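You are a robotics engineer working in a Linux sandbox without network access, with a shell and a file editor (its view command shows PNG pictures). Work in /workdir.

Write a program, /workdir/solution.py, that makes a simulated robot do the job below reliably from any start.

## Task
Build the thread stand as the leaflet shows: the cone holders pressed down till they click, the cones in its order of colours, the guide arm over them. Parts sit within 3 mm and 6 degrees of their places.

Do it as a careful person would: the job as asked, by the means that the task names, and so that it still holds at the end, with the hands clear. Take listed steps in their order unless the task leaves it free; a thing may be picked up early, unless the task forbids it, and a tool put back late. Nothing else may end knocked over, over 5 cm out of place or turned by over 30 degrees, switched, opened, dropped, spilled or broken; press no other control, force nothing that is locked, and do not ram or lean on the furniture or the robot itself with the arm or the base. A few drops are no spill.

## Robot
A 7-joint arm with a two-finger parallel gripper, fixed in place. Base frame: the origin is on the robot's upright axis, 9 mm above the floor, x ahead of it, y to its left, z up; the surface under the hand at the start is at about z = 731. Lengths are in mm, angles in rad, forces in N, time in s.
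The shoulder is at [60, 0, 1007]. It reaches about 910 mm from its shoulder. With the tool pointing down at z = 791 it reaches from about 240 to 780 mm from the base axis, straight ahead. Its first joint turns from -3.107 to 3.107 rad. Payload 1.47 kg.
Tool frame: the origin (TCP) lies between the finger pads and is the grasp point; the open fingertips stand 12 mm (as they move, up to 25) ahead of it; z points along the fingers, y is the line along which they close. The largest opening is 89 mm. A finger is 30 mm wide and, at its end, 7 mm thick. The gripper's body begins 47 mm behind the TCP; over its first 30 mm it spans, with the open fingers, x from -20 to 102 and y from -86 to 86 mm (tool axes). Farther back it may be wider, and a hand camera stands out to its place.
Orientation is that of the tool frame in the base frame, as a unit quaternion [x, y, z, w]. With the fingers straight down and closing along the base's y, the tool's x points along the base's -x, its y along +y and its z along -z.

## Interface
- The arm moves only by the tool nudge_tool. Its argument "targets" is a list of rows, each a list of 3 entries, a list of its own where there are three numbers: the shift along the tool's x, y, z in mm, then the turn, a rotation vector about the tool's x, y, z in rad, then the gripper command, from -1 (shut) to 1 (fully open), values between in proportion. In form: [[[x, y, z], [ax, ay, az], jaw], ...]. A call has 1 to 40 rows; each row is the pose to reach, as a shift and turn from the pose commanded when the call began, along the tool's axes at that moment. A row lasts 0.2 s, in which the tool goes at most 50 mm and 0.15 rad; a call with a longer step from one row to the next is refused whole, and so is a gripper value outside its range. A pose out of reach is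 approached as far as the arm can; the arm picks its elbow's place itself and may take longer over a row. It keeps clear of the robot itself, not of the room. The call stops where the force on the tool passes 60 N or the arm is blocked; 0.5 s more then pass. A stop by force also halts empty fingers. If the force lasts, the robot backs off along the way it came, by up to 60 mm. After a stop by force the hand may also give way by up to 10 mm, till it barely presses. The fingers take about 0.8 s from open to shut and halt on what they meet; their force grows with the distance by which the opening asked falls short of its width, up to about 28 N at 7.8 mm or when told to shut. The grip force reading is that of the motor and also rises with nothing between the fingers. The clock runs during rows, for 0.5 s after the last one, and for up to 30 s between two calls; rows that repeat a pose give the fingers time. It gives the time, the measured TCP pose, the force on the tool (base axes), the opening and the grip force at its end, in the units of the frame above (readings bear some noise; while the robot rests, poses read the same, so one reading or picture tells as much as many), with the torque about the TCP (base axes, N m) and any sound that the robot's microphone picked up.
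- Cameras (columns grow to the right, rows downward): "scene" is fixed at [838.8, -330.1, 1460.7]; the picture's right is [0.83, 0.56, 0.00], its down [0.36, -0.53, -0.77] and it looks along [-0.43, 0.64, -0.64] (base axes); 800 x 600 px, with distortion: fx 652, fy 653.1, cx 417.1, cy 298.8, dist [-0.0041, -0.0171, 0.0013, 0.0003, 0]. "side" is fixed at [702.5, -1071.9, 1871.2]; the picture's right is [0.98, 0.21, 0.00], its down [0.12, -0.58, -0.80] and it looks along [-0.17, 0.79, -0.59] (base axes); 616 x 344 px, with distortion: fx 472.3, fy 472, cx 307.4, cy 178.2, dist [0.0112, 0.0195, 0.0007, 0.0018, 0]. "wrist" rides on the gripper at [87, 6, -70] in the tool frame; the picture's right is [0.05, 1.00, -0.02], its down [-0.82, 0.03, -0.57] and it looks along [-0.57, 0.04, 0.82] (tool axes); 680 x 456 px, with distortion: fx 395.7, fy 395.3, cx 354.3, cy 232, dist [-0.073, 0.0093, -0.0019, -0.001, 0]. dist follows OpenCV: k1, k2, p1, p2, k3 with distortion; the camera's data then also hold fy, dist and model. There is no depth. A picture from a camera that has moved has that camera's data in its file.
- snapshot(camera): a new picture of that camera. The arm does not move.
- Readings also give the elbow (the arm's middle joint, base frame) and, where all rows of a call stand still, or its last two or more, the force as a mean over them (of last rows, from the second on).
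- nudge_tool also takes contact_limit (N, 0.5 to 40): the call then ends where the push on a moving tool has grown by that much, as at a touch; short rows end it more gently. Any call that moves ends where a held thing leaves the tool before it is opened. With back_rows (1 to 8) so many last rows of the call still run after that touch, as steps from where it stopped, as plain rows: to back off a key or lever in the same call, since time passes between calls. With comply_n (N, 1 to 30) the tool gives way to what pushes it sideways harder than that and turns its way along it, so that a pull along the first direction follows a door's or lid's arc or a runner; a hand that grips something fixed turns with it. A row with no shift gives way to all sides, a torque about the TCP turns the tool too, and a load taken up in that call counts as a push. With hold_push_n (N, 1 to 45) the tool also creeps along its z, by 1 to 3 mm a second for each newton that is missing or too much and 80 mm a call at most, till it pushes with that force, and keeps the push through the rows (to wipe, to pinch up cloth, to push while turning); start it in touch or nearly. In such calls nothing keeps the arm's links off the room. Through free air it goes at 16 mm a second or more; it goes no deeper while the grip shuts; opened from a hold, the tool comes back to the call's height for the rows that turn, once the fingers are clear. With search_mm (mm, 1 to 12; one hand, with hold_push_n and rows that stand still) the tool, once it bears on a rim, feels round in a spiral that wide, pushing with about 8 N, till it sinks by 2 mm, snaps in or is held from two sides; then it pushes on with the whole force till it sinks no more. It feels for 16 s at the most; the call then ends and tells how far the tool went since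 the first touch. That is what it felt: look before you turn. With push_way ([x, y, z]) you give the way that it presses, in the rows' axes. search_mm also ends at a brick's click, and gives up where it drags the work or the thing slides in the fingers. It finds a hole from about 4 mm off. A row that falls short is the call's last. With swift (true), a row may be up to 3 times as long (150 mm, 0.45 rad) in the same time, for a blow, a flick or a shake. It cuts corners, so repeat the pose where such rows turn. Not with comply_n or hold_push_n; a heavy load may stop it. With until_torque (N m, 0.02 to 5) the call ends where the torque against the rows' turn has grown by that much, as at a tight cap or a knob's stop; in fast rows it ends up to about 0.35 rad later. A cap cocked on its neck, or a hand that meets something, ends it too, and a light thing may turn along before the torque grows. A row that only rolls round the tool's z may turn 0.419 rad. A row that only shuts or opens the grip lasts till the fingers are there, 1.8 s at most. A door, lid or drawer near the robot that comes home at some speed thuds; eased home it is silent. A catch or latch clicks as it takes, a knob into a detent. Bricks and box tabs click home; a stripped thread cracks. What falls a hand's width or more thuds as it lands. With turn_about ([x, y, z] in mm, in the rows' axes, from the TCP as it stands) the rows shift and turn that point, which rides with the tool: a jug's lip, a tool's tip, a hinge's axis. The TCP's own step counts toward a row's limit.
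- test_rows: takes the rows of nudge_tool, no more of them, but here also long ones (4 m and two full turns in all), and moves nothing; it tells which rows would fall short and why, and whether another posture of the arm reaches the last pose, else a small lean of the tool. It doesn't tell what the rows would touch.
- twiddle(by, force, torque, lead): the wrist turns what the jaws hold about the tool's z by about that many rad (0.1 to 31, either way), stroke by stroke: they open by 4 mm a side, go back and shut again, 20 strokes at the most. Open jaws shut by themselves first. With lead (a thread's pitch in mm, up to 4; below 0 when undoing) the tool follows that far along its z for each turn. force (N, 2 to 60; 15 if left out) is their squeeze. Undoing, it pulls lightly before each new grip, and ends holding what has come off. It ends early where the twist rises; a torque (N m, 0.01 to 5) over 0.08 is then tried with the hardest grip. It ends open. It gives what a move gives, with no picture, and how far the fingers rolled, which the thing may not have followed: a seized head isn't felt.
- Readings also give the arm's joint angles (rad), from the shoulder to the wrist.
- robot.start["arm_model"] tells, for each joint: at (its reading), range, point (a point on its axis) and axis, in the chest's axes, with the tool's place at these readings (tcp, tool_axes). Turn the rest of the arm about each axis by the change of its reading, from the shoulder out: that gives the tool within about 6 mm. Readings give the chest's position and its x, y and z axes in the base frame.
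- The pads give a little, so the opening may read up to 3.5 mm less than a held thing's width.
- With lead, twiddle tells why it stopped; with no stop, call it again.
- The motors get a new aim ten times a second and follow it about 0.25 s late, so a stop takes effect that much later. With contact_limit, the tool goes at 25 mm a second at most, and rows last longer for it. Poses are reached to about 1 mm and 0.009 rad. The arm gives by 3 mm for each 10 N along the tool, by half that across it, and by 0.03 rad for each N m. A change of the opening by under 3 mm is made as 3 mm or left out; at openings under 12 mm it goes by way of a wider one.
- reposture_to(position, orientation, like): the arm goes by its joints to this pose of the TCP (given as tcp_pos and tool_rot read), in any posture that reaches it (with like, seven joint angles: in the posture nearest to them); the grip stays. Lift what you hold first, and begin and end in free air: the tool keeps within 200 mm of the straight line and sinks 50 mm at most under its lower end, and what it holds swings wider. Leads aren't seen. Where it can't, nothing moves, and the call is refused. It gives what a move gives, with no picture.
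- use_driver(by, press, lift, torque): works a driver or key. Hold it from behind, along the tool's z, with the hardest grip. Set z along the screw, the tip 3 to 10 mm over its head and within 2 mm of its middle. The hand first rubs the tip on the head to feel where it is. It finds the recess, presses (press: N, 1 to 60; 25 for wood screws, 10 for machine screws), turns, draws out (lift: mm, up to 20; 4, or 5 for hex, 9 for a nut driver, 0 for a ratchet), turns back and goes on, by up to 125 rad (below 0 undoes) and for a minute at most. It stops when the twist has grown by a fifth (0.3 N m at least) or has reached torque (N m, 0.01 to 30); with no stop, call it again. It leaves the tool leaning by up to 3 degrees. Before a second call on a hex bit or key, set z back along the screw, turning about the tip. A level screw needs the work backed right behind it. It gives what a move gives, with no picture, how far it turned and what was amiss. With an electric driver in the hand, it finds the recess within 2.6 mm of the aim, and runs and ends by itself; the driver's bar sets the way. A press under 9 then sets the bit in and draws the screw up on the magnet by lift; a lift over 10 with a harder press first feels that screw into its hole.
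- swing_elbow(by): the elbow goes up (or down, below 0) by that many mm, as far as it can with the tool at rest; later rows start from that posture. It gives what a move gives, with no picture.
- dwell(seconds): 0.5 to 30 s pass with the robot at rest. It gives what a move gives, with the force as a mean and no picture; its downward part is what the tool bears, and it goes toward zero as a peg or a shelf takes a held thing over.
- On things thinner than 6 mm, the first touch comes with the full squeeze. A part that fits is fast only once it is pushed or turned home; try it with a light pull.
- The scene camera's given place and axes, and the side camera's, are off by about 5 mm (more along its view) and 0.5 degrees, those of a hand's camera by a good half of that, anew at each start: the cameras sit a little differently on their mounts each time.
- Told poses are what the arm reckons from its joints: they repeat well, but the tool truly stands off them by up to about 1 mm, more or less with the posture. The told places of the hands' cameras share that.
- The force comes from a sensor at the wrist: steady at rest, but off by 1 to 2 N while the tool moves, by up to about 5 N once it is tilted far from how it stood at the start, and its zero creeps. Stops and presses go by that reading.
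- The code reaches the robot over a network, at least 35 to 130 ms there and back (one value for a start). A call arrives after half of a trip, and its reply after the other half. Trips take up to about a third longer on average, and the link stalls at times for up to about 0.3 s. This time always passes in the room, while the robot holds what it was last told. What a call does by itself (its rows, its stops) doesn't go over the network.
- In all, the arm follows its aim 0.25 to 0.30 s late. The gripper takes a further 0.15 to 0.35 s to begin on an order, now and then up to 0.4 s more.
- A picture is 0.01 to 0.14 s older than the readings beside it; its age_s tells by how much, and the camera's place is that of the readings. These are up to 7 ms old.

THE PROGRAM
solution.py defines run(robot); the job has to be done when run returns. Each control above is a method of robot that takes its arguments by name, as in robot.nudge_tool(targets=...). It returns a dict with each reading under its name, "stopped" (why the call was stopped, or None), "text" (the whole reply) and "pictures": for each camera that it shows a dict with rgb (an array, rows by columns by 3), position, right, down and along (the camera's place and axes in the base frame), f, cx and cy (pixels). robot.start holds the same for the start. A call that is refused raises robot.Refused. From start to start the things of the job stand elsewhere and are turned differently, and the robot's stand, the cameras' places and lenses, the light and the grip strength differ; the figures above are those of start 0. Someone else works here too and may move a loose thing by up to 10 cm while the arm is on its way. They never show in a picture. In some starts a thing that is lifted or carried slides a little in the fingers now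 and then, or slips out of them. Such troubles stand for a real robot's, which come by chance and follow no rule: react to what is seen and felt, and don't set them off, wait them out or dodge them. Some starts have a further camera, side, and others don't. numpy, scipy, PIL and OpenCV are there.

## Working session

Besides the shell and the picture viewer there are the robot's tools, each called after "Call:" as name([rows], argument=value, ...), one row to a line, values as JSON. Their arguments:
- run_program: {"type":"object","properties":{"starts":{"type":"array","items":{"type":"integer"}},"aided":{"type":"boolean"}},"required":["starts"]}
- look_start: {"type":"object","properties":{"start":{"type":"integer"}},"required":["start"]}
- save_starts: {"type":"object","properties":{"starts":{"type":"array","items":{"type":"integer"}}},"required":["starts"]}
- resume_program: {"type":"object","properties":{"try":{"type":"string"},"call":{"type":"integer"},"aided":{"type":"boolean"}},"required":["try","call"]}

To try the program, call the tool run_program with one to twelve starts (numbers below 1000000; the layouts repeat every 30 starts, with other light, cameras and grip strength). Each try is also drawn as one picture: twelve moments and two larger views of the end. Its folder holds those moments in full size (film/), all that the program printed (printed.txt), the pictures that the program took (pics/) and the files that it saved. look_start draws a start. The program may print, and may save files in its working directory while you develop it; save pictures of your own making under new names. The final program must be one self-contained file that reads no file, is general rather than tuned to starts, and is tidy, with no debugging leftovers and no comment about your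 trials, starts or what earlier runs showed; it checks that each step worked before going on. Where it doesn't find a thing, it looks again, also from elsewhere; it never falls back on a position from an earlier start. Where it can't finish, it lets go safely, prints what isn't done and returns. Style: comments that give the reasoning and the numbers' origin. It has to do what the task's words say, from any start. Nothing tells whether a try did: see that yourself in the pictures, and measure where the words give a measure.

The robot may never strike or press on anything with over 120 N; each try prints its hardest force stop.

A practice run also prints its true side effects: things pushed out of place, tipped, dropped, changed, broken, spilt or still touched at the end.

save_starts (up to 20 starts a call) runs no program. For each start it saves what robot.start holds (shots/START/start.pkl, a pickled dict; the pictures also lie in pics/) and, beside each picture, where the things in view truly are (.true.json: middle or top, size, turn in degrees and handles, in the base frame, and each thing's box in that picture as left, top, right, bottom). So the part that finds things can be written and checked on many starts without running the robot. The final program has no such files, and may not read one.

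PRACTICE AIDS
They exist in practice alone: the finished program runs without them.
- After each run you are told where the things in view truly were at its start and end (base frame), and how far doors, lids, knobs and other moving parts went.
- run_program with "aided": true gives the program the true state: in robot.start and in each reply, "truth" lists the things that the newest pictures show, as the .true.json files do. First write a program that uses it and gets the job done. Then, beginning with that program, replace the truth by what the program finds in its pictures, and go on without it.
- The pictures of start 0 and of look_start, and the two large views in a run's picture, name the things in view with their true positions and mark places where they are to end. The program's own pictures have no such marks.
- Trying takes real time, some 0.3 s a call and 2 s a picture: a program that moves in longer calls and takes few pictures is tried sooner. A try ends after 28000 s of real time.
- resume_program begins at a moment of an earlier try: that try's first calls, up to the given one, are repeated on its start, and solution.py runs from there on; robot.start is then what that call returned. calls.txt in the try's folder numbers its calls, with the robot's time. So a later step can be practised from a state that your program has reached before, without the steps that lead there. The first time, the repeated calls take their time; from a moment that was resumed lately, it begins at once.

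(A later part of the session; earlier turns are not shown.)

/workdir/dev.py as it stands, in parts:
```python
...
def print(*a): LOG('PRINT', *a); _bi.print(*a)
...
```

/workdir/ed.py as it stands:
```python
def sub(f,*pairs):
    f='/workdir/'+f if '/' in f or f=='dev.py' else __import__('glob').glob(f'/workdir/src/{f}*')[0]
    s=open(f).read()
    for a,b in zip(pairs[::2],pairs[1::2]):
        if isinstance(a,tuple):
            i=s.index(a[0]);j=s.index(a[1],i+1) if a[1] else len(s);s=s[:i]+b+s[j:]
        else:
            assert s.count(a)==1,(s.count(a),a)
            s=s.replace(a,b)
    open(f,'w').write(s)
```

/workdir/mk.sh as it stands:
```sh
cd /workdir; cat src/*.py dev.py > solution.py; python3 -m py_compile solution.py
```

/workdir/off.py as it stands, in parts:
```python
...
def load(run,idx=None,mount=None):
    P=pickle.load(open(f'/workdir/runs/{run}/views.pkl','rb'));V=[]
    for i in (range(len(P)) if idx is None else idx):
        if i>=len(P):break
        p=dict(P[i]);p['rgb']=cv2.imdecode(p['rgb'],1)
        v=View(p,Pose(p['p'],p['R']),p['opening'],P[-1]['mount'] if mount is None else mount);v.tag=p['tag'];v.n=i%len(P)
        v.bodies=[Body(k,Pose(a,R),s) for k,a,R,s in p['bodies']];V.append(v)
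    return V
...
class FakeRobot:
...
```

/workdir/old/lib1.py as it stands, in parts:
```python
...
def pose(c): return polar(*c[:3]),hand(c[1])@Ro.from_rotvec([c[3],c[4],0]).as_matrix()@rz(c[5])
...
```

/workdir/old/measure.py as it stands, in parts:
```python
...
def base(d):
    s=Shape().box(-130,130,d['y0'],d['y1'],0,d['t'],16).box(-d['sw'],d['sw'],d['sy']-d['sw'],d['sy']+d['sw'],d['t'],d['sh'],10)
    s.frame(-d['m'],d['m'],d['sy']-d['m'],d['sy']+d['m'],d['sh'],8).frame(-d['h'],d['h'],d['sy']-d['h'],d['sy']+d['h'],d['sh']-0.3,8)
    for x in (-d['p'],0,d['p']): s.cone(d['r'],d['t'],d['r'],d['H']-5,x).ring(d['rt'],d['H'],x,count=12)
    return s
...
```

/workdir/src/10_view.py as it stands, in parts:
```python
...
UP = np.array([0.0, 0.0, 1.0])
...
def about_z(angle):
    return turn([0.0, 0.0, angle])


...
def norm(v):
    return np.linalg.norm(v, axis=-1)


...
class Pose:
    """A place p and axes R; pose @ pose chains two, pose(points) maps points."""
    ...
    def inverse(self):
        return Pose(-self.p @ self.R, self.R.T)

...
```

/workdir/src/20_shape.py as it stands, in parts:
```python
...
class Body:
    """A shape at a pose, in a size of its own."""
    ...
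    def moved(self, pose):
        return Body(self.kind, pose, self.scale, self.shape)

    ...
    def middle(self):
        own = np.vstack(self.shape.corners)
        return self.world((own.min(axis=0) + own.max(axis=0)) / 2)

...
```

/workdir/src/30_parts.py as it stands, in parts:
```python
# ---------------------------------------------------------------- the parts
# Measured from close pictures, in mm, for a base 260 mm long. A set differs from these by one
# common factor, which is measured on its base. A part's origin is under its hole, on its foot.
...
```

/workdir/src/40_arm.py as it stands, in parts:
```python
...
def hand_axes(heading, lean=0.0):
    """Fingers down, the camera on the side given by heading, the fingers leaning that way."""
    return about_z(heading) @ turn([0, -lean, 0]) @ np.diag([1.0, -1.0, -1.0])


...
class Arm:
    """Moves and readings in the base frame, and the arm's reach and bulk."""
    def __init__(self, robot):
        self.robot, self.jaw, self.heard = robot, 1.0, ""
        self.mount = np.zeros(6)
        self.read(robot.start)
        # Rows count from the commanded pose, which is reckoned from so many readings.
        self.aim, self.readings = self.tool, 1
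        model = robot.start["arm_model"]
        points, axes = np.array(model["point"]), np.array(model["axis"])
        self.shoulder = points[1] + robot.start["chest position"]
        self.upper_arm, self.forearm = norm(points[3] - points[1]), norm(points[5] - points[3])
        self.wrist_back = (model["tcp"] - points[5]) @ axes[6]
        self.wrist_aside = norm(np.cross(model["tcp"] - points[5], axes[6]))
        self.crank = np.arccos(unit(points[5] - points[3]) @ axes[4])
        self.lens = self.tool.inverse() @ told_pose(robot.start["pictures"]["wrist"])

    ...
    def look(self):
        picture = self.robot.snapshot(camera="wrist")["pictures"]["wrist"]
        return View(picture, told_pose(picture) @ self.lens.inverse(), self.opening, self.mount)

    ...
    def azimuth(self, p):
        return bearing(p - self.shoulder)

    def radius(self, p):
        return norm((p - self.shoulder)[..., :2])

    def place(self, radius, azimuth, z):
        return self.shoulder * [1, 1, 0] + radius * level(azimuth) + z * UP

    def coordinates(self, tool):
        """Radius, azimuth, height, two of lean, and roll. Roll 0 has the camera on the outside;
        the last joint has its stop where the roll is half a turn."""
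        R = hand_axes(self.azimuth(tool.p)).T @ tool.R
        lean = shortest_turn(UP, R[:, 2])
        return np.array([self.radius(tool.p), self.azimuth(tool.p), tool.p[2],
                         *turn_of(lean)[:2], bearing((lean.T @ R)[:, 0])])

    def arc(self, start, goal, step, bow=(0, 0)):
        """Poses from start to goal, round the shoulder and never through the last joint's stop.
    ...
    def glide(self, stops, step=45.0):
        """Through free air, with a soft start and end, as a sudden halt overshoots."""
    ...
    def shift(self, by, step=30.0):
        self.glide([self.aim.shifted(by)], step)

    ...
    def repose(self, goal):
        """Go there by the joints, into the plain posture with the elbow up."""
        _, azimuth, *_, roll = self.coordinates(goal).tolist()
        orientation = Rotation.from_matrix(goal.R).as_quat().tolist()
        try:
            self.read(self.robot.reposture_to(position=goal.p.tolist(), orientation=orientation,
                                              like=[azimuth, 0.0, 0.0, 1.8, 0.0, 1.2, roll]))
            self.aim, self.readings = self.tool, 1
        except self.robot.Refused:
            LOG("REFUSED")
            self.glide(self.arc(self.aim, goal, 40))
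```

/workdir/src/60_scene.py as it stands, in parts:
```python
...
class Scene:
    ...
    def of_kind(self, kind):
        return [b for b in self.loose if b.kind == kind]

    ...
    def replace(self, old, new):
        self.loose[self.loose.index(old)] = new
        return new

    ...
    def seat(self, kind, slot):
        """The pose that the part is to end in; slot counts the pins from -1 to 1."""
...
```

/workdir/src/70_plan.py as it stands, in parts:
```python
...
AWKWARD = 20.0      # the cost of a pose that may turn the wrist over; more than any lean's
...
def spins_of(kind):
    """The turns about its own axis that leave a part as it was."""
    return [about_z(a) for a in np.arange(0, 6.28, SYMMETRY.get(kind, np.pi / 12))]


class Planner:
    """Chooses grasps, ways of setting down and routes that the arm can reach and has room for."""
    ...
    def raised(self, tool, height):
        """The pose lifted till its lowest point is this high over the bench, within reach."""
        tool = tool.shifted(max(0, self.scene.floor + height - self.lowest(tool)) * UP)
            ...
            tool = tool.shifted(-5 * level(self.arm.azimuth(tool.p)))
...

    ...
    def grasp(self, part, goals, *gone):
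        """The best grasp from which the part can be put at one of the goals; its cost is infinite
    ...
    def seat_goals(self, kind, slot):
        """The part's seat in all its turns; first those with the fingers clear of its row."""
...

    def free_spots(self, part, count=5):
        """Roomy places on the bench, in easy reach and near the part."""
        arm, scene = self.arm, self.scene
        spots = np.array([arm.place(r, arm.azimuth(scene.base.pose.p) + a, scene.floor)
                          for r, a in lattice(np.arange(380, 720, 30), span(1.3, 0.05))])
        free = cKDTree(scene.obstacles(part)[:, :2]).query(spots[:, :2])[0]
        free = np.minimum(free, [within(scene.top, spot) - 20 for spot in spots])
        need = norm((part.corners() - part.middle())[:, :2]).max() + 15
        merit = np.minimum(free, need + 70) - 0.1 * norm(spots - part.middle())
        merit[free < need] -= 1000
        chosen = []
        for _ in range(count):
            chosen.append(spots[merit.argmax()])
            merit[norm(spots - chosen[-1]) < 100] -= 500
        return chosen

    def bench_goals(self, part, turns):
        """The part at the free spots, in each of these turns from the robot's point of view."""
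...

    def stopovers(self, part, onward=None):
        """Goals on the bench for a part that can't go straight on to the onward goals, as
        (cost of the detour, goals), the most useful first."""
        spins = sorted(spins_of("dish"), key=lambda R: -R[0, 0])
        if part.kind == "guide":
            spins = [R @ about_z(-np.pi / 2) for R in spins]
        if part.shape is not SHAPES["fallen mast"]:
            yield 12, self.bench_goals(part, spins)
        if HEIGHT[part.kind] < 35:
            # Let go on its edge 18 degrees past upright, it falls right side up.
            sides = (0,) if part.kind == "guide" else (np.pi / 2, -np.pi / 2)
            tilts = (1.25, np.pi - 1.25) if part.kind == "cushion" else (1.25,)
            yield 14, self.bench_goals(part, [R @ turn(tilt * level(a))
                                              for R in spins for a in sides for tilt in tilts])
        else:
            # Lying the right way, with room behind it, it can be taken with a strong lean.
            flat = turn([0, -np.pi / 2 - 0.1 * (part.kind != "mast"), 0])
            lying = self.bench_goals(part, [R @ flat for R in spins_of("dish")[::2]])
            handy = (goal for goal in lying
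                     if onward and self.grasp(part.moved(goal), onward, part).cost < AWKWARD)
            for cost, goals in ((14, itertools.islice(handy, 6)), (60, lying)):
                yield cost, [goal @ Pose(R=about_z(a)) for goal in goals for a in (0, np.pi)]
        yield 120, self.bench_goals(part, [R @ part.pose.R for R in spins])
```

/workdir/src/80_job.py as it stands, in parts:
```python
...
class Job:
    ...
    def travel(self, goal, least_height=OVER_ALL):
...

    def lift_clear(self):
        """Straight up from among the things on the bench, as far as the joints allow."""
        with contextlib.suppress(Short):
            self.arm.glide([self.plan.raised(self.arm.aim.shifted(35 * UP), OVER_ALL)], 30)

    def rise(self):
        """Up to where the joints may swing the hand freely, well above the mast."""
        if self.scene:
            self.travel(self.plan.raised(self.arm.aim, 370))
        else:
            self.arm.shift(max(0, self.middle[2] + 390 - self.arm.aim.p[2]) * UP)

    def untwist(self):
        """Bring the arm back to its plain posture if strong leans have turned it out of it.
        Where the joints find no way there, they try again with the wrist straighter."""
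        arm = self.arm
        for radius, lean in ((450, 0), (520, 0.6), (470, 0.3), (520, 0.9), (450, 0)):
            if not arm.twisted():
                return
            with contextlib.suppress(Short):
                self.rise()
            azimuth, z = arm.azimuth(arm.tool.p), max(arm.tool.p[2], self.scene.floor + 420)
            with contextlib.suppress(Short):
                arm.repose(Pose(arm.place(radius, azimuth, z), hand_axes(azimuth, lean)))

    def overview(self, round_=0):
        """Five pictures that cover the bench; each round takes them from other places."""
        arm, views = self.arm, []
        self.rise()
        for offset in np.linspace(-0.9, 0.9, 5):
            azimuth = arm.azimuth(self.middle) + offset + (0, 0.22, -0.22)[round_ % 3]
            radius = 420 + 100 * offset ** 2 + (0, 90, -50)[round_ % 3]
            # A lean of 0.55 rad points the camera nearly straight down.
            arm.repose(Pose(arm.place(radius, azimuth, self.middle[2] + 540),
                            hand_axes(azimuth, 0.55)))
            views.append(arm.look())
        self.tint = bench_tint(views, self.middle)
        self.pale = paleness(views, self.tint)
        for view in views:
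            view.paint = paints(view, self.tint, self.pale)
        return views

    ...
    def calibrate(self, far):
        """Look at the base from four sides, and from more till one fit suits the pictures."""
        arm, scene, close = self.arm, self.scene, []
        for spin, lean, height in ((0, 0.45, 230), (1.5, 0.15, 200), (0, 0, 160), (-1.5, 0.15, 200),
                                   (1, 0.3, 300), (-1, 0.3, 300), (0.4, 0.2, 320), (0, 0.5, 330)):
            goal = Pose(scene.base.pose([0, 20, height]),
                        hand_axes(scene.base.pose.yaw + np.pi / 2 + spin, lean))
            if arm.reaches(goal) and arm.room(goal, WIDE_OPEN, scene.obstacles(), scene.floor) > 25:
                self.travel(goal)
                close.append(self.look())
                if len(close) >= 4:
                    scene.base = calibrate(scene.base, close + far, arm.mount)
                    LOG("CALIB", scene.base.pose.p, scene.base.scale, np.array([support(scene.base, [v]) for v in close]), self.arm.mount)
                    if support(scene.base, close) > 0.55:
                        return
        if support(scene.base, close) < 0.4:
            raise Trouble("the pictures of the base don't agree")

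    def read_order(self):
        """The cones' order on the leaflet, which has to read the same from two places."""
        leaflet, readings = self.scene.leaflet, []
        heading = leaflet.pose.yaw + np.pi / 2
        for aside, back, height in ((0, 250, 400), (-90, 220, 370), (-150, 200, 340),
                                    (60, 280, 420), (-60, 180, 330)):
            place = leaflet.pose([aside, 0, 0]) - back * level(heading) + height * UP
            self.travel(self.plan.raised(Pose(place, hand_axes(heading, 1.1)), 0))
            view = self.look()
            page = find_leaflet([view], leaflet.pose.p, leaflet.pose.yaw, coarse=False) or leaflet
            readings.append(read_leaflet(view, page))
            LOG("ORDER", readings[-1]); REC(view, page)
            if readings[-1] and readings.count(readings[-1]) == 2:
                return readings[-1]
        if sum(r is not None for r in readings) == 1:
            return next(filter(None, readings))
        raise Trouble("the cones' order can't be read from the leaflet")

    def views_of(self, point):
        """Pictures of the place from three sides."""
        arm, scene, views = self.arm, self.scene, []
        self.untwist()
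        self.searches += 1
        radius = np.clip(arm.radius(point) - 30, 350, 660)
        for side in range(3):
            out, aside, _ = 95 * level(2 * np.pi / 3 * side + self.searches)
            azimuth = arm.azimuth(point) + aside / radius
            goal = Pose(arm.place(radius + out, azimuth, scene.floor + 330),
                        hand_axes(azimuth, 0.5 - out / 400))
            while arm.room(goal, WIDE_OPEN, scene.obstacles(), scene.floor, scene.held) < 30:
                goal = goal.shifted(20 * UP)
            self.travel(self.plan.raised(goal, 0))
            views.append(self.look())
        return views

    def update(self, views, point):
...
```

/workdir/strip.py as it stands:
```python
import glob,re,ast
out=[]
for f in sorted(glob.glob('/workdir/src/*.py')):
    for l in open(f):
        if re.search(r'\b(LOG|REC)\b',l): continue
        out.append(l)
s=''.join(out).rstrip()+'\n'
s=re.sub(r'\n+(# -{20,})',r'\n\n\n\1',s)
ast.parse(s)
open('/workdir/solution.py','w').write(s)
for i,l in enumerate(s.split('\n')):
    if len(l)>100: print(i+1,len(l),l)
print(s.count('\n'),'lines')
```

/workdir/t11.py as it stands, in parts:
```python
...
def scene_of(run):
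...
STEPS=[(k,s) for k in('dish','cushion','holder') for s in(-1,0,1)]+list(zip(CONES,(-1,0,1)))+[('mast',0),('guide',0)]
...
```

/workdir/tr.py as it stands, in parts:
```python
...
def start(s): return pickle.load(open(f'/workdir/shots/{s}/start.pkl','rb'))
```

```bash
cd /workdir && grep "out of reach" runs/041_start166/log.txt | cut -c100-500; sed -n 466,486p runs/041_start157/log.txt | cut -c1-170; sed -n 515,528p runs/041_start157/log.txt | cut -c1-170; cat slips.py | head -30; python3 slips.py 039 041 | cut -c1-200; sed -n 1,40p t11.py
```

```text
/-0.2 1300 {'out of reach, approached as far as the arm can': "row 8 (row 8: the arm would meet the robot's body; short by 11.0 mm and 0.017 rad)"} 
ANEW rust (array([ 742.57, -209.74,  769.91]), 1.6707963267948966)
ROUTE 302 218
    529.2 glide<travel<pick<mount [ 758.4 -203.9  908.7] F [ 0.1 -0.5  0. ] op 88.6 0.0 q3 -0.1/0.3 1174  
  VIEW 64 pick<mount
SIGHT rust [ 691.23 -226.43  775.65] [ 0.18 -0.04  0.3 ] yaw 108.381 tilt 1.677 sup 0.788 col 0.841
GRASP rust [728.2   -0.28 780.18   0.09   0.12  -0.6 ] 2.102 64.775
ROUTE 135 103
    531.5 glide<travel<pick<mount [ 759.  -203.5  843.9] F [ 0.3 -0.4  0. ] op 64.4 0.1 q3 -0.1/0.2 1123  
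    534.7 lower<pick<mount [ 758.4 -203.3  779.7] F [ 0.2 -0.4  0.2] op 64.4 0.0 q3 -0.1/0.2 1101  
  VIEW 65 pick<mount
SIGHT rust [ 691.55 -226.12  775.33] [ 0.31  0.31 -0.32] yaw 108.015 tilt 1.663 sup 0.767 col 0.617
    537.1 grip<shut_on<pick<mount [ 758.6 -203.6  780.2] F [ 0.  -0.4  0.1] op 49.0 27.9 q3 -0.1/0.2 1101  
GRIP 46.775 49.0 27.9
ROUTE 60 60
    542.3 glide<travel<set_down<mount [ 717.4 -289.6  819.6] F [ 0.2 -0.3 -1. ] op 49.0 27.7 q3 -0.5/0.4 1101  
    543.3 raise_elbow<travel<set_down<mo [ 717.2 -289.8  819.8] F [ 0.5 -0.5 -1.1] op 49.0 28.1 q3 -0.4/0.2 1108 {'out of reach, approached as far as the arm can': 'row 1
  VIEW 66 set_down<mount
HELD [-70.88  -0.22  -5.89] [-0.2   0.21  0.01] [-0.09  0.04 -0.01] 0.787 0.787
ROUTE 40 30
    545.5 glide<travel<set_down<mount [ 717.1 -289.8  799.4] F [ 0.1 -0.6 -1. ] op 49.0 27.7 q3 -0.4/0.2 1101  
    548.6 lower<set_down<mount [ 717.9 -289.4  780.1] F [ 0.1 -0.4  0.5] op 49.0 27.4 q3 -0.4/0.2 1092  stopped in row 11: the force on the tool changed by 
    571.2 glide<travel<pick<mount [ 720.5 -289.3  844.4] F [ 0.6 -0.7  0. ] op 64.8 0.0 q3 -0.5/0.3 1107  
    574.4 lower<pick<mount [ 719.9 -289.   780.6] F [ 0.2 -0.4  0.1] op 64.8 0.0 q3 -0.5/0.3 1085  
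  VIEW 71 pick<mount
SIGHT rust [ 711.82 -218.24  775.39] [ 0.42 -0.18 -0.33] yaw 6.887 tilt 1.664 sup 0.792 col 0.768
    576.4 grip<shut_on<pick<mount [ 719.8 -289.1  781. ] F [ 0.2 -0.2  0.1] op 48.2 27.8 q3 -0.5/0.3 1087  
GRIP 46.775 48.2 27.8
ROUTE 60 60
    578.9 glide<travel<set_down<mount [ 717.6 -290.8  820.6] F [ 0.1 -0.5 -1.1] op 48.2 27.9 q3 -0.5/0.3 1104  
  VIEW 72 set_down<mount
HELD [-71.63  -0.42  -3.01] [0.08 0.43 1.66] [0.04 0.44 0.01] 0.847 0.847
ROUTE 39 29
    581.0 glide<travel<set_down<mount [ 716.8 -290.1  801.8] F [ 0.1 -0.7 -1. ] op 48.2 28.2 q3 -0.5/0.3 1098  
    582.1 raise_elbow<travel<set_down<mo [ 716.7 -291.4  802. ] F [-0.1 -1.1 -1. ] op 48.2 28.0 q3 -0.3/0.2 1103 {'out of reach, approached as far as the arm can': 'row 1
    586.2 lower<set_down<mount [ 716.7 -290.4  781. ] F [-0.1 -0.2  0.7] op 48.2 27.6 q3 -0.3/0.2 1095  stopped in row 11: the force on the tool changed by 
import glob,re,sys
n=0
for d in sorted(sum((glob.glob(f'runs/{r}_*') for r in sys.argv[1:]),[])):
    L=open(d+'/log.txt').read().split('\n'); n+=1
    for i,l in enumerate(L):
        if l[:5]=='=====':step=l[6:]
        if 'left the tool' in l and 'ease' not in l and 'glide' in l:
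          try:
            g=next(L[j-1] for j in range(i,0,-1) if L[j][:4]=='GRIP');s=l
            P=lambda s:[float(x) for x in re.findall(r'\[([^\]]*)\]',s)[0].split()]
            an=[x for x in L[i:i+120] if x[:4]=='ANEW'][:1]
            e=[round(a-b) for a,b in zip(P(an[0].replace(',',' ')),P(s))][:2]+[an[0].split()[-1][:4]] if an and 'None' not in an[0] else None
            print(d[5:],step,'dt',round(float(s.split()[0])-float(g.split()[0]),1),[round(a-b) for a,b in zip(P(s),P(g))],'thud' in s,'-> rolled',e)
          except StopIteration: pass
print(n)
039_start149 cushion -1 dt 2.9 [0, 1, 234] True -> rolled [-88, -58, '0.0)']
039_start149 cushion -1 dt 3.8 [96, -18, 75] False -> rolled [-47, 11, '0.0)']
039_start149 mast 0 dt 3.7 [-114, 50, 61] True -> rolled [130, 17, '1.56']
041_start157 rust 0 dt 3.1 [15, 11, 64] False -> rolled [-14, -11, '0.0)']
041_start157 rust 0 dt 5.6 [172, 181, 86] False -> rolled [82, -4, '1.67']
041_start158 dish -1 dt 2.5 [10, -16, 66] False -> rolled [-10, 15, '0.0)']
041_start158 dish -1 dt 3.1 [47, -90, 77] False -> rolled [0, 6, '3.14']
041_start158 dish 0 dt 5.7 [144, -119, 121] False -> rolled [-89, -4, '3.14']
041_start158 holder -1 dt 5.5 [-30, 276, 91] False -> rolled [91, 32, '1.67']
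041_start160 dish -1 dt 4.8 [153, -16, 140] True -> rolled [-23, 39, '0.30']
041_start160 gold -1 dt 2.4 [2, 74, 79] True -> rolled None
041_start164 holder 1 dt 3.6 [9, 130, 76] False -> rolled [0, -54, '0.0)']
041_start165 holder -1 dt 4.0 [62, 60, 92] False -> rolled [2, -31, '0.0)']
20
from off import *
import sys
LOG=lambda *a:None
import off; off.LOG=LOG
def scene_of(run):
    st=int(run.split('start')[1]); V=load(run,range(5)); painted(V,st%30)
    B=V[0].bodies; base=[b for b in B if b.kind=='base'][0]
    sc=Scene(find_top(V,base.pose.p,bench_tint(V,base.pose.p)),base); sc.leaflet=[b for b in B if b.kind=='leaflet'][0]
    sc.loose=[b for b in B if b.kind not in('base','leaflet')]
    return sc,Arm(FakeRobot(st%30))
STEPS=[(k,s) for k in('dish','cushion','holder') for s in(-1,0,1)]+list(zip(CONES,(-1,0,1)))+[('mast',0),('guide',0)]
def case(sc0,arm,rng,kinds,near_stand):
    sc=copy.copy(sc0); sc.loose=list(sc0.loose); sc.built=[]
    n=rng.choice([i for i,s in enumerate(STEPS) if s[0] in kinds])
    for k,s in STEPS[:n]:
        sc.loose.remove(sc.of_kind(k)[0]); sc.built.append(Body(k,sc.base.pose.inverse()@sc.seat(k,s),sc.base.scale))
    k,s=STEPS[n]; old=sc.of_kind(k)[0]; sc.loose.remove(old)
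    for _ in range(3000):
        if k=='mast': b=laid(Body('mast',Pose(R=turn([np.pi/2,0,0])),sc.base.scale,SHAPES['fallen mast']),sc.floor)
        else:
            W=ways_of_lying(sc.model(k)); b=W[{'dish':rng.choice([0,2]),'cushion':0,'guide':rng.choice([0,1])}.get(k,rng.choice([1,1,1,1,1,1,1,2]))]
        at=(sc.base.middle()+rng.normal(0,70,3)) if near_stand else old.middle()+rng.uniform(0,.6)*(sc.seat(k,s).p-old.middle())+rng.normal(0,60,3)
        b=b.moved(Pose(b.pose.p,about_z(rng.uniform(0,6.28))@b.pose.R)); b=b.moved(b.pose.shifted((at-b.middle())*[1,1,0]))
        o=sc.base.own(b.middle())
        if abs(o[0])<130 and -41<o[1]<83: b=b.moved(b.pose.shifted(PLATE_TOP*sc.base.scale*UP))
        skin=b.world(np.vstack(b.shape.skin))
        if within(sc.top,b.middle())>30 and arm.radius(b.middle())<790 and min(min(x.distance(skin).min(),b.distance(x.world(np.vstack(x.shape.skin))).min()) for x in sc.bodies())>-0.5: break
    others=sc.of_kind(k); sc.loose=[x for x in sc.loose if x not in others]+[Body('rest',x.pose,x.scale,x.shape) for x in others]+[b]
    return sc,k,s,b
def play(sc,arm,k,s):
    job=Job.__new__(Job); job.arm,job.scene,job.plan=arm,sc,Planner(arm,sc); out=''
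    for i in range(4):
        job.stopovers=i
        try: part,goals,direct=job.choose(k,s)
        except Trouble: return out+"X"
        except AttributeError: return out+"R"
        tool=job.plan.grasp(part,goals).tool; held=job.plan.in_hand(part,tool)
        t2=job.plan.setting(held,goals,sc.obstacles(part))[0]
        out+=('D' if direct else 's')+"'"*(int(arm.awkward(tool))+int(arm.awkward(t2)))
        if direct: return out
```

```bash
cd /workdir && ls runs/041_start166 runs/041_start166/film | head -40; sed -n 40,70p t11.py; cat tr.py
```

```text
runs/041_start166:
calls.txt
film
film.png
log.txt
pics
printed.txt
solution.py
views.pkl

runs/041_start166/film:
00_0s.png
01_0s.png
02_5s.png
03_5s.png
04_5s.png
05_11s.png
06_11s.png
07_16s.png
08_16s.png
09_16s.png
10_17s.png
11_17s.png
        if direct: return out
        new=held.moved(t2@held.pose)
        if k in('dish','guide') and new.pose.tilt>1 or k=='cushion' and abs(new.pose.R[2,2])>0.25: new=Body(k,Pose(new.pose.p,about_z(new.pose.yaw)).at_height(sc.floor),new.scale)
        elif k in('dish','guide'): new=Body(k,new.pose,new.scale)
        elif new.pose.tilt>1 and k!='mast':
            ax=new.pose.R[:,2]; new=laid(new.moved(Pose(new.pose.p,shortest_turn(ax,unit(unit(ax*[1,1,0])-0.1*UP))@new.pose.R)),sc.floor)
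        sc.replace(part,new)
    return out+'L'
if __name__=='__main__':
    from collections import Counter
    kinds=sys.argv[1].split(','); near=int(sys.argv[2]); C=Counter(); t0=time.time(); worst=0
    for run in sorted(glob.glob('runs/020_*')):
        sc0,arm=scene_of(run[5:]); rng=np.random.default_rng(1)
        for _ in range(int(sys.argv[3])):
            sc,k,s,b=case(sc0,arm,rng,kinds,near); t=time.time(); C['%.1f %s'%(b.pose.tilt,play(sc,arm,k,s))]+=1; worst=max(worst,time.time()-t)
    print(kinds,near,sorted(C.items()),round(time.time()-t0),round(worst))
import json,pickle,glob,numpy as np
def truth(s):
    out=[]
    for f in sorted(glob.glob(f'/workdir/shots/{s}/pics/*.true.json')):
        for t in json.load(open(f))['things']:
            if not any(o['name']==t['name'] and o.get('centre')==t.get('centre') for o in out): out.append(t)
    return out
def start(s): return pickle.load(open(f'/workdir/shots/{s}/start.pkl','rb'))
```

View /workdir/runs/041_start166/film.png

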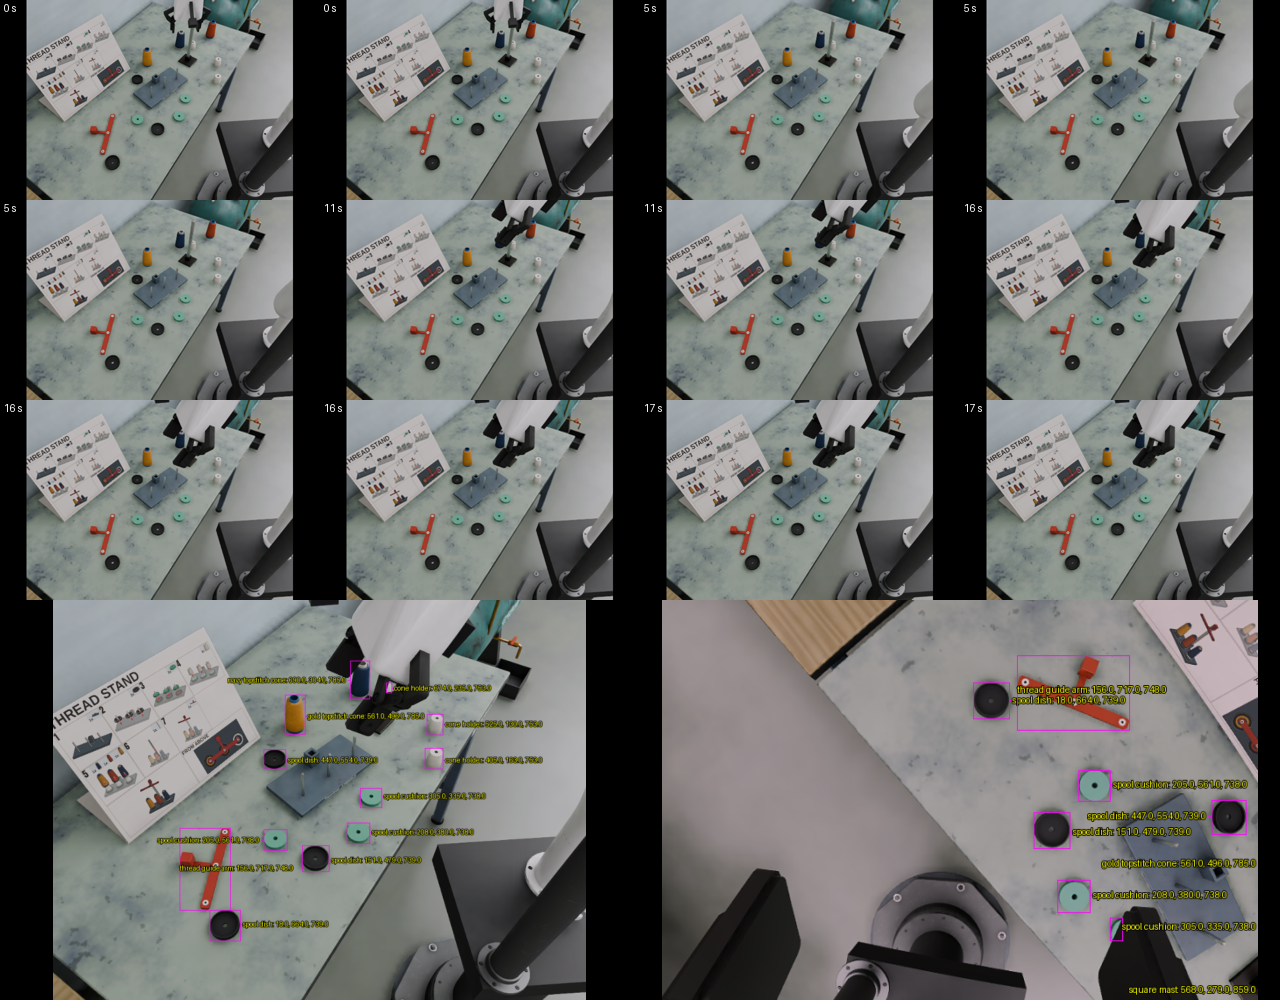

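```bash
cd /workdir && ls runs/041_start166/pics | head; cat runs/041_start166/calls.txt | cut -c1-260 | sed -n 8,13p; cat > t41.py <<'E'
from t11 import *
for s in range(30):
    c=start(s)['pictures']['scene'];arm=Arm(FakeRobot(s));p=np.array(c['position']);m=p+c['along']*(740-p[2])/c['along'][2]
    print(s,p.round(),'r %.0f az-mid %.2f'%(arm.radius(p),arm.azimuth(p)-arm.azimuth(m)),end=' | ' if s%3<2 else '\n')
sc,arm=scene_of('041_start157')
for k,s in STEPS[:10]:
    sc.loose.remove(sc.of_kind(k)[0]); sc.built.append(Body(k,sc.base.pose.inverse()@sc.seat(k,s),sc.base.scale))
V=load('041_start157',[64,70,71,76]);plan=Planner(arm,sc)
for v in V:
    b=[x for x in v.bodies if x.kind=='rust'][0]; sc.replace(sc.of_kind('rust')[0],b)
    goals=plan.seat_goals('rust',0)
    g=plan.grasp(b,goals);print(v.n,b.middle(),b.pose.R[:,2],'direct',g.cost,g.tool and arm.coordinates(g.tool))
    for d,st in plan.stopovers(b,goals):
        g=plan.grasp(b,st);print('   ',d,len(st),g.cost)
        if d==14:
            for x in st[::2]: h=plan.grasp(b.moved(x),goals,b);print('      ',b.moved(x).middle(),x.R[:,2],round(h.cost,1),arm.coordinates(h.tool))
E
python3 t41.py
```

```text
000_scene.json
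000_scene.png
000_side.json
000_side.png
000_wrist.json
000_wrist.png
004_wrist.json
004_wrist.png
006_wrist.json
006_wrist.png
8 10.6 s reposture_to
9 10.7 s snapshot
10 14.0 s nudge_tool
11 16.2 s nudge_tool
12 17.4 s nudge_tool
0 [ 839. -330. 1461.] r 846 az-mid -1.33 | 1 [ 549. -416. 1607.] r 642 az-mid -1.67 | 2 [-416.  423. 1419.] r 637 az-mid 1.86
3 [ -74. 1522. 1825.] r 1527 az-mid 1.72 | 4 [  -0. -990. 1440.] r 991 az-mid -1.32 | 5 [  76. -768. 1618.] r 768 az-mid -1.17
6 [  15.  712. 1566.] r 714 az-mid 1.49 | 7 [  26.  797. 1423.] r 798 az-mid 1.85 | 8 [  28. -627. 1590.] r 628 az-mid -1.47
9 [ 600.  911. 1833.] r 1059 az-mid 1.45 | 10 [-363.  511. 1637.] r 663 az-mid 1.31 | 11 [  18. -707. 1504.] r 709 az-mid -1.57
12 [-274.  618. 1710.] r 703 az-mid 1.26 | 13 [-167. -643. 1478.] r 682 az-mid -1.88 | 14 [ 427. -426. 1489.] r 562 az-mid -1.83
15 [ 227. -648. 1554.] r 669 az-mid -1.26 | 16 [-523.  604. 1938.] r 839 az-mid 1.43 | 17 [-205.  498. 1758.] r 564 az-mid 1.23
18 [-131.  597. 1752.] r 627 az-mid 0.96 | 19 [ 187. -789. 1457.] r 799 az-mid -1.63 | 20 [-477.  413. 1464.] r 677 az-mid 1.75
21 [ 585. -623. 1506.] r 814 az-mid -1.57 | 22 [ 190.  669. 1730.] r 681 az-mid 1.14 | 23 [  70. 1094. 1453.] r 1094 az-mid 1.04
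24 [ 166.  839. 1576.] r 846 az-mid 1.35 | 25 [-572.  641. 1792.] r 901 az-mid 1.72 | 26 [ 232. -977. 1894.] r 992 az-mid -1.30
27 [ 727. -142. 1602.] r 682 az-mid -1.21 | 28 [-434.  414. 1512.] r 644 az-mid 1.55 | 29 [ 673. -593. 1919.] r 852 az-mid -1.73
64 [ 742.58 -209.37  769.89] [ 0.94  0.31 -0.11] direct inf None
    12 120 inf
    14 12 inf
       [ 714.94 -274.38  769.91] [-0.99 -0.13 -0.1 ] 5.0 [688.94  -0.41 780.33   0.08   0.13   2.6 ]
       [ 714.94 -274.38  769.91] [-0.79 -0.6  -0.1 ] 4.6 [698.1   -0.43 780.33   0.13   0.07   2.06]
       [ 714.94 -274.38  769.91] [-0.38 -0.92 -0.1 ] 3.9 [710.42  -0.43 780.33   0.15  -0.01   1.54]
       [ 714.94 -274.38  769.91] [ 0.38  0.92 -0.1 ] 2.4 [710.42  -0.36 780.33  -0.15  -0.01  -1.54]
       [ 714.94 -274.38  769.91] [-0.13  0.99 -0.1 ] 1.9 [698.1   -0.37 780.33  -0.13   0.07  -2.06]
       [ 714.94 -274.38  769.91] [-0.6   0.79 -0.1 ] 2.2 [688.94  -0.38 780.33  -0.08   0.13  -2.6 ]
    60 120 2.1021019800460237
    120 120 inf
70 [ 717.9  -271.83  770.45] [ 0.12 -0.99 -0.1 ] direct inf None
    12 120 inf
    14 12 inf
       [ 714.94 -274.38  769.91] [-0.99 -0.13 -0.1 ] 5.0 [688.94  -0.41 780.33   0.08   0.13   2.6 ]
       [ 714.94 -274.38  769.91] [-0.79 -0.6  -0.1 ] 4.6 [698.1   -0.43 780.33   0.13   0.07   2.06]
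       [ 714.94 -274.38  769.91] [-0.38 -0.92 -0.1 ] 3.9 [710.42  -0.43 780.33   0.15  -0.01   1.54]
       [ 714.94 -274.38  769.91] [ 0.38  0.92 -0.1 ] 2.4 [710.42  -0.36 780.33  -0.15  -0.01  -1.54]
       [ 714.94 -274.38  769.91] [-0.13  0.99 -0.1 ] 1.9 [698.1   -0.37 780.33  -0.13   0.07  -2.06]
       [ 714.94 -274.38  769.91] [-0.6   0.79 -0.1 ] 2.2 [688.94  -0.38 780.33  -0.08   0.13  -2.6 ]
    60 120 1.4189325427038768
    120 120 inf
71 [ 718.32 -272.03  770.34] [ 0.12 -0.99 -0.09] direct inf None
    12 120 inf
    14 12 inf
       [ 714.94 -274.38  769.91] [-0.99 -0.13 -0.1 ] 5.0 [688.94  -0.41 780.33   0.08   0.13   2.6 ]
       [ 714.94 -274.38  769.91] [-0.79 -0.6  -0.1 ] 4.6 [698.1   -0.43 780.33   0.13   0.07   2.06]
       [ 714.94 -274.38  769.91] [-0.38 -0.92 -0.1 ] 3.9 [710.42  -0.43 780.33   0.15  -0.01   1.54]
       [ 714.94 -274.38  769.91] [ 0.38  0.92 -0.1 ] 2.4 [710.42  -0.36 780.33  -0.15  -0.01  -1.54]
       [ 714.94 -274.38  769.91] [-0.13  0.99 -0.1 ] 1.9 [698.1   -0.37 780.33  -0.13   0.07  -2.06]
       [ 714.94 -274.38  769.91] [-0.6   0.79 -0.1 ] 2.2 [688.94  -0.38 780.33  -0.08   0.13  -2.6 ]
    60 120 1.4189336568243784
    120 120 inf
76 [ 716.39 -272.97  770.55] [ 0.12 -0.99 -0.1 ] direct inf None
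    12 120 inf
    14 12 inf
       [ 714.94 -274.38  769.91] [-0.99 -0.13 -0.1 ] 5.0 [688.94  -0.41 780.33   0.08   0.13   2.6 ]
       [ 714.94 -274.38  769.91] [-0.79 -0.6  -0.1 ] 4.6 [698.1   -0.43 780.33   0.13   0.07   2.06]
       [ 714.94 -274.38  769.91] [-0.38 -0.92 -0.1 ] 3.9 [710.42  -0.43 780.33   0.15  -0.01   1.54]
       [ 714.94 -274.38  769.91] [ 0.38  0.92 -0.1 ] 2.4 [710.42  -0.36 780.33  -0.15  -0.01  -1.54]
       [ 714.94 -274.38  769.91] [-0.13  0.99 -0.1 ] 1.9 [698.1   -0.37 780.33  -0.13   0.07  -2.06]
       [ 714.94 -274.38  769.91] [-0.6   0.79 -0.1 ] 2.2 [688.94  -0.38 780.33  -0.08   0.13  -2.6 ]
    60 120 1.4166854066470673
    120 120 inf
```

```bash
cd /workdir && python3 -c "
import json;print(json.load(open('runs/041_start166/pics/000_scene.json'))['position'])"; (timeout 550 python3 t11.py gold,rust,navy 0 5 > /tmp/a1.txt 2>&1 &) ; timeout 550 python3 t11.py holder 0 5; sleep 5; cat /tmp/a1.txt; ls runs | grep -c 020_
```

```text
[-378.5, 534.4, 1596.3]
['holder'] 0 [('1.7 D', 17), ("1.7 s'D", 1), ('1.7 sD', 28), ('1.7 ssD', 2), ("3.1 s'D", 2), ('3.1 sD', 9), ('3.1 ssD', 1)] 505 29
['gold', 'rust', 'navy'] 0 [('1.7 D', 38), ('1.7 sD', 8), ('1.7 ssssL', 1), ('3.1 sD', 12), ('3.1 ssD', 1)] 193 17
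12
```

```bash
cd /workdir && python3 - <<'E'
from ed import sub
sub('80','''    def lift_clear(self):''','''    def look_from(self, goal):
        """A picture from there, or from as near as the arm gets."""
        with contextlib.suppress(Short):
            self.travel(self.plan.raised(goal, 0))
        return self.look()

    def lift_clear(self):''',
'''        arm, views = self.arm, []
        self.rise()
''','''        arm, views = self.arm, []
        self.rise()
''',
'''        if self.scene:
            self.travel(self.plan.raised(self.arm.aim, 370))
        else:
            self.arm.shift(max(0, self.middle[2] + 390 - self.arm.aim.p[2]) * UP)
''','''        with contextlib.suppress(Short):
            if self.scene:
                self.travel(self.plan.raised(self.arm.aim, 370))
            else:
                self.arm.shift(max(0, self.middle[2] + 390 - self.arm.aim.p[2]) * UP)
''','''            with contextlib.suppress(Short):
                self.rise()
            azimuth, z = arm.azimuth(arm.tool.p), max(arm.tool.p[2], self.scene.floor + 420)
            with contextlib.suppress(Short):
                arm.repose(Pose(arm.place(radius, azimuth, z), hand_axes(azimuth, lean)))
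''','''            self.rise()
            azimuth, z = arm.azimuth(arm.tool.p), max(arm.tool.p[2], self.scene.floor + 420)
            arm.repose(Pose(arm.place(radius, azimuth, z), hand_axes(azimuth, lean)))
''','''                self.travel(goal)
                close.append(self.look())
''','''                close.append(self.look_from(goal))
''','''            self.travel(self.plan.raised(Pose(place, hand_axes(heading, 1.1)), 0))
            view = self.look()
''','''            view = self.look_from(Pose(place, hand_axes(heading, 1.1)))
''','''            self.travel(self.plan.raised(goal, 0))
            views.append(self.look())
        return views
''','''            views.append(self.look_from(goal))
        return views
''')
sub('40','''        """Go there by the joints, into the plain posture with the elbow up."""''',
'''        """Go there by the joints, into the plain posture with the elbow up. Where the robot's own
        body is in the way, go as near as rows get."""''',
'''            self.glide(self.arc(self.aim, goal, 40))
''','''            with contextlib.suppress(Short):
                self.glide(self.arc(self.aim, goal, 40))
''')
sub('70','''        """Roomy places on the bench, in easy reach and near the part."""''',
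'''        """Roomy places on the bench, in easy reach and near the part, but not where it is."""''',
'''        merit = np.minimum(free, need + 70) - 0.1 * norm(spots - part.middle())
        merit[free < need] -= 1000
''','''        way = norm(spots - part.middle())
        merit = np.minimum(free, need + 70) - 0.1 * way - 0.2 * np.maximum(arm.radius(spots), 600)
        merit[(free < need) | (way < 40)] -= 1000
''',
'''            lying = self.bench_goals(part, [R @ flat for R in spins_of("dish")[::2]])
            handy = (goal for goal in lying
                     if onward and self.grasp(part.moved(goal), onward, part).cost < AWKWARD)
            for cost, goals in ((14, itertools.islice(handy, 6)), (60, lying)):
                yield cost, [goal @ Pose(R=about_z(a)) for goal in goals for a in (0, np.pi)]
''','''            lying = self.bench_goals(part, [R @ flat for R in spins_of("dish")[::2]])
            pairs = [[goal, goal @ Pose(R=about_z(np.pi))] for goal in lying]
            for pair in pairs if onward else ():
                if self.grasp(part.moved(pair[0]), onward, part).cost < AWKWARD:
                    yield 14, pair
            yield 60, [goal for pair in pairs for goal in pair]
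''')
E
python3 t41.py | tail -n +11 | grep -v "^       " | uniq -c | head -30;  (timeout 550 python3 t11.py gold,rust,navy 0 5 > /tmp/a1.txt 2>&1 &) ; timeout 500 python3 t11.py holder 0 3; sleep 5; cat /tmp/a1.txt
```

```text
      1 64 [ 742.58 -209.37  769.89] [ 0.94  0.31 -0.11] direct inf None
      1     12 120 inf
      1     14 2 3.0679902191888346
     11     14 2 2.1021019800460237
      6     14 2 inf
      5     14 2 2.1021019800460237
      4     14 2 inf
     10     14 2 2.1021019800460237
      1     60 120 2.1021019800460237
      1     120 120 inf
      1 70 [ 717.9  -271.83  770.45] [ 0.12 -0.99 -0.1 ] direct inf None
      1     12 120 inf
      1     14 2 1.9518637840910051
     16     14 2 1.4189325427038768
      5     14 2 inf
     10     14 2 1.4189325427038768
      1     14 2 1.9518637840910051
     11     14 2 1.4189325427038768
      1     60 120 1.4189325427038768
      1     120 120 inf
      1 71 [ 718.32 -272.03  770.34] [ 0.12 -0.99 -0.09] direct inf None
      1     12 120 inf
      1     14 2 1.951862669970508
     16     14 2 1.4189336568243784
      5     14 2 inf
     10     14 2 1.4189336568243784
      1     14 2 1.951862669970508
     11     14 2 1.4189336568243784
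      1     60 120 1.4189336568243784
      1     120 120 inf
['holder'] 0 [('1.7 D', 11), ("1.7 s'D", 1), ('1.7 sD', 17), ("3.1 s'D", 1), ('3.1 sD', 6)] 219 36
['gold', 'rust', 'navy'] 0 [('1.7 D', 38), ('1.7 sD', 9), ('3.1 sD', 12), ('3.1 ssD', 1)] 204 61
```

```bash
cd /workdir && python3 strip.py && sh mk.sh && echo built
```

```text
2357 lines
built
```

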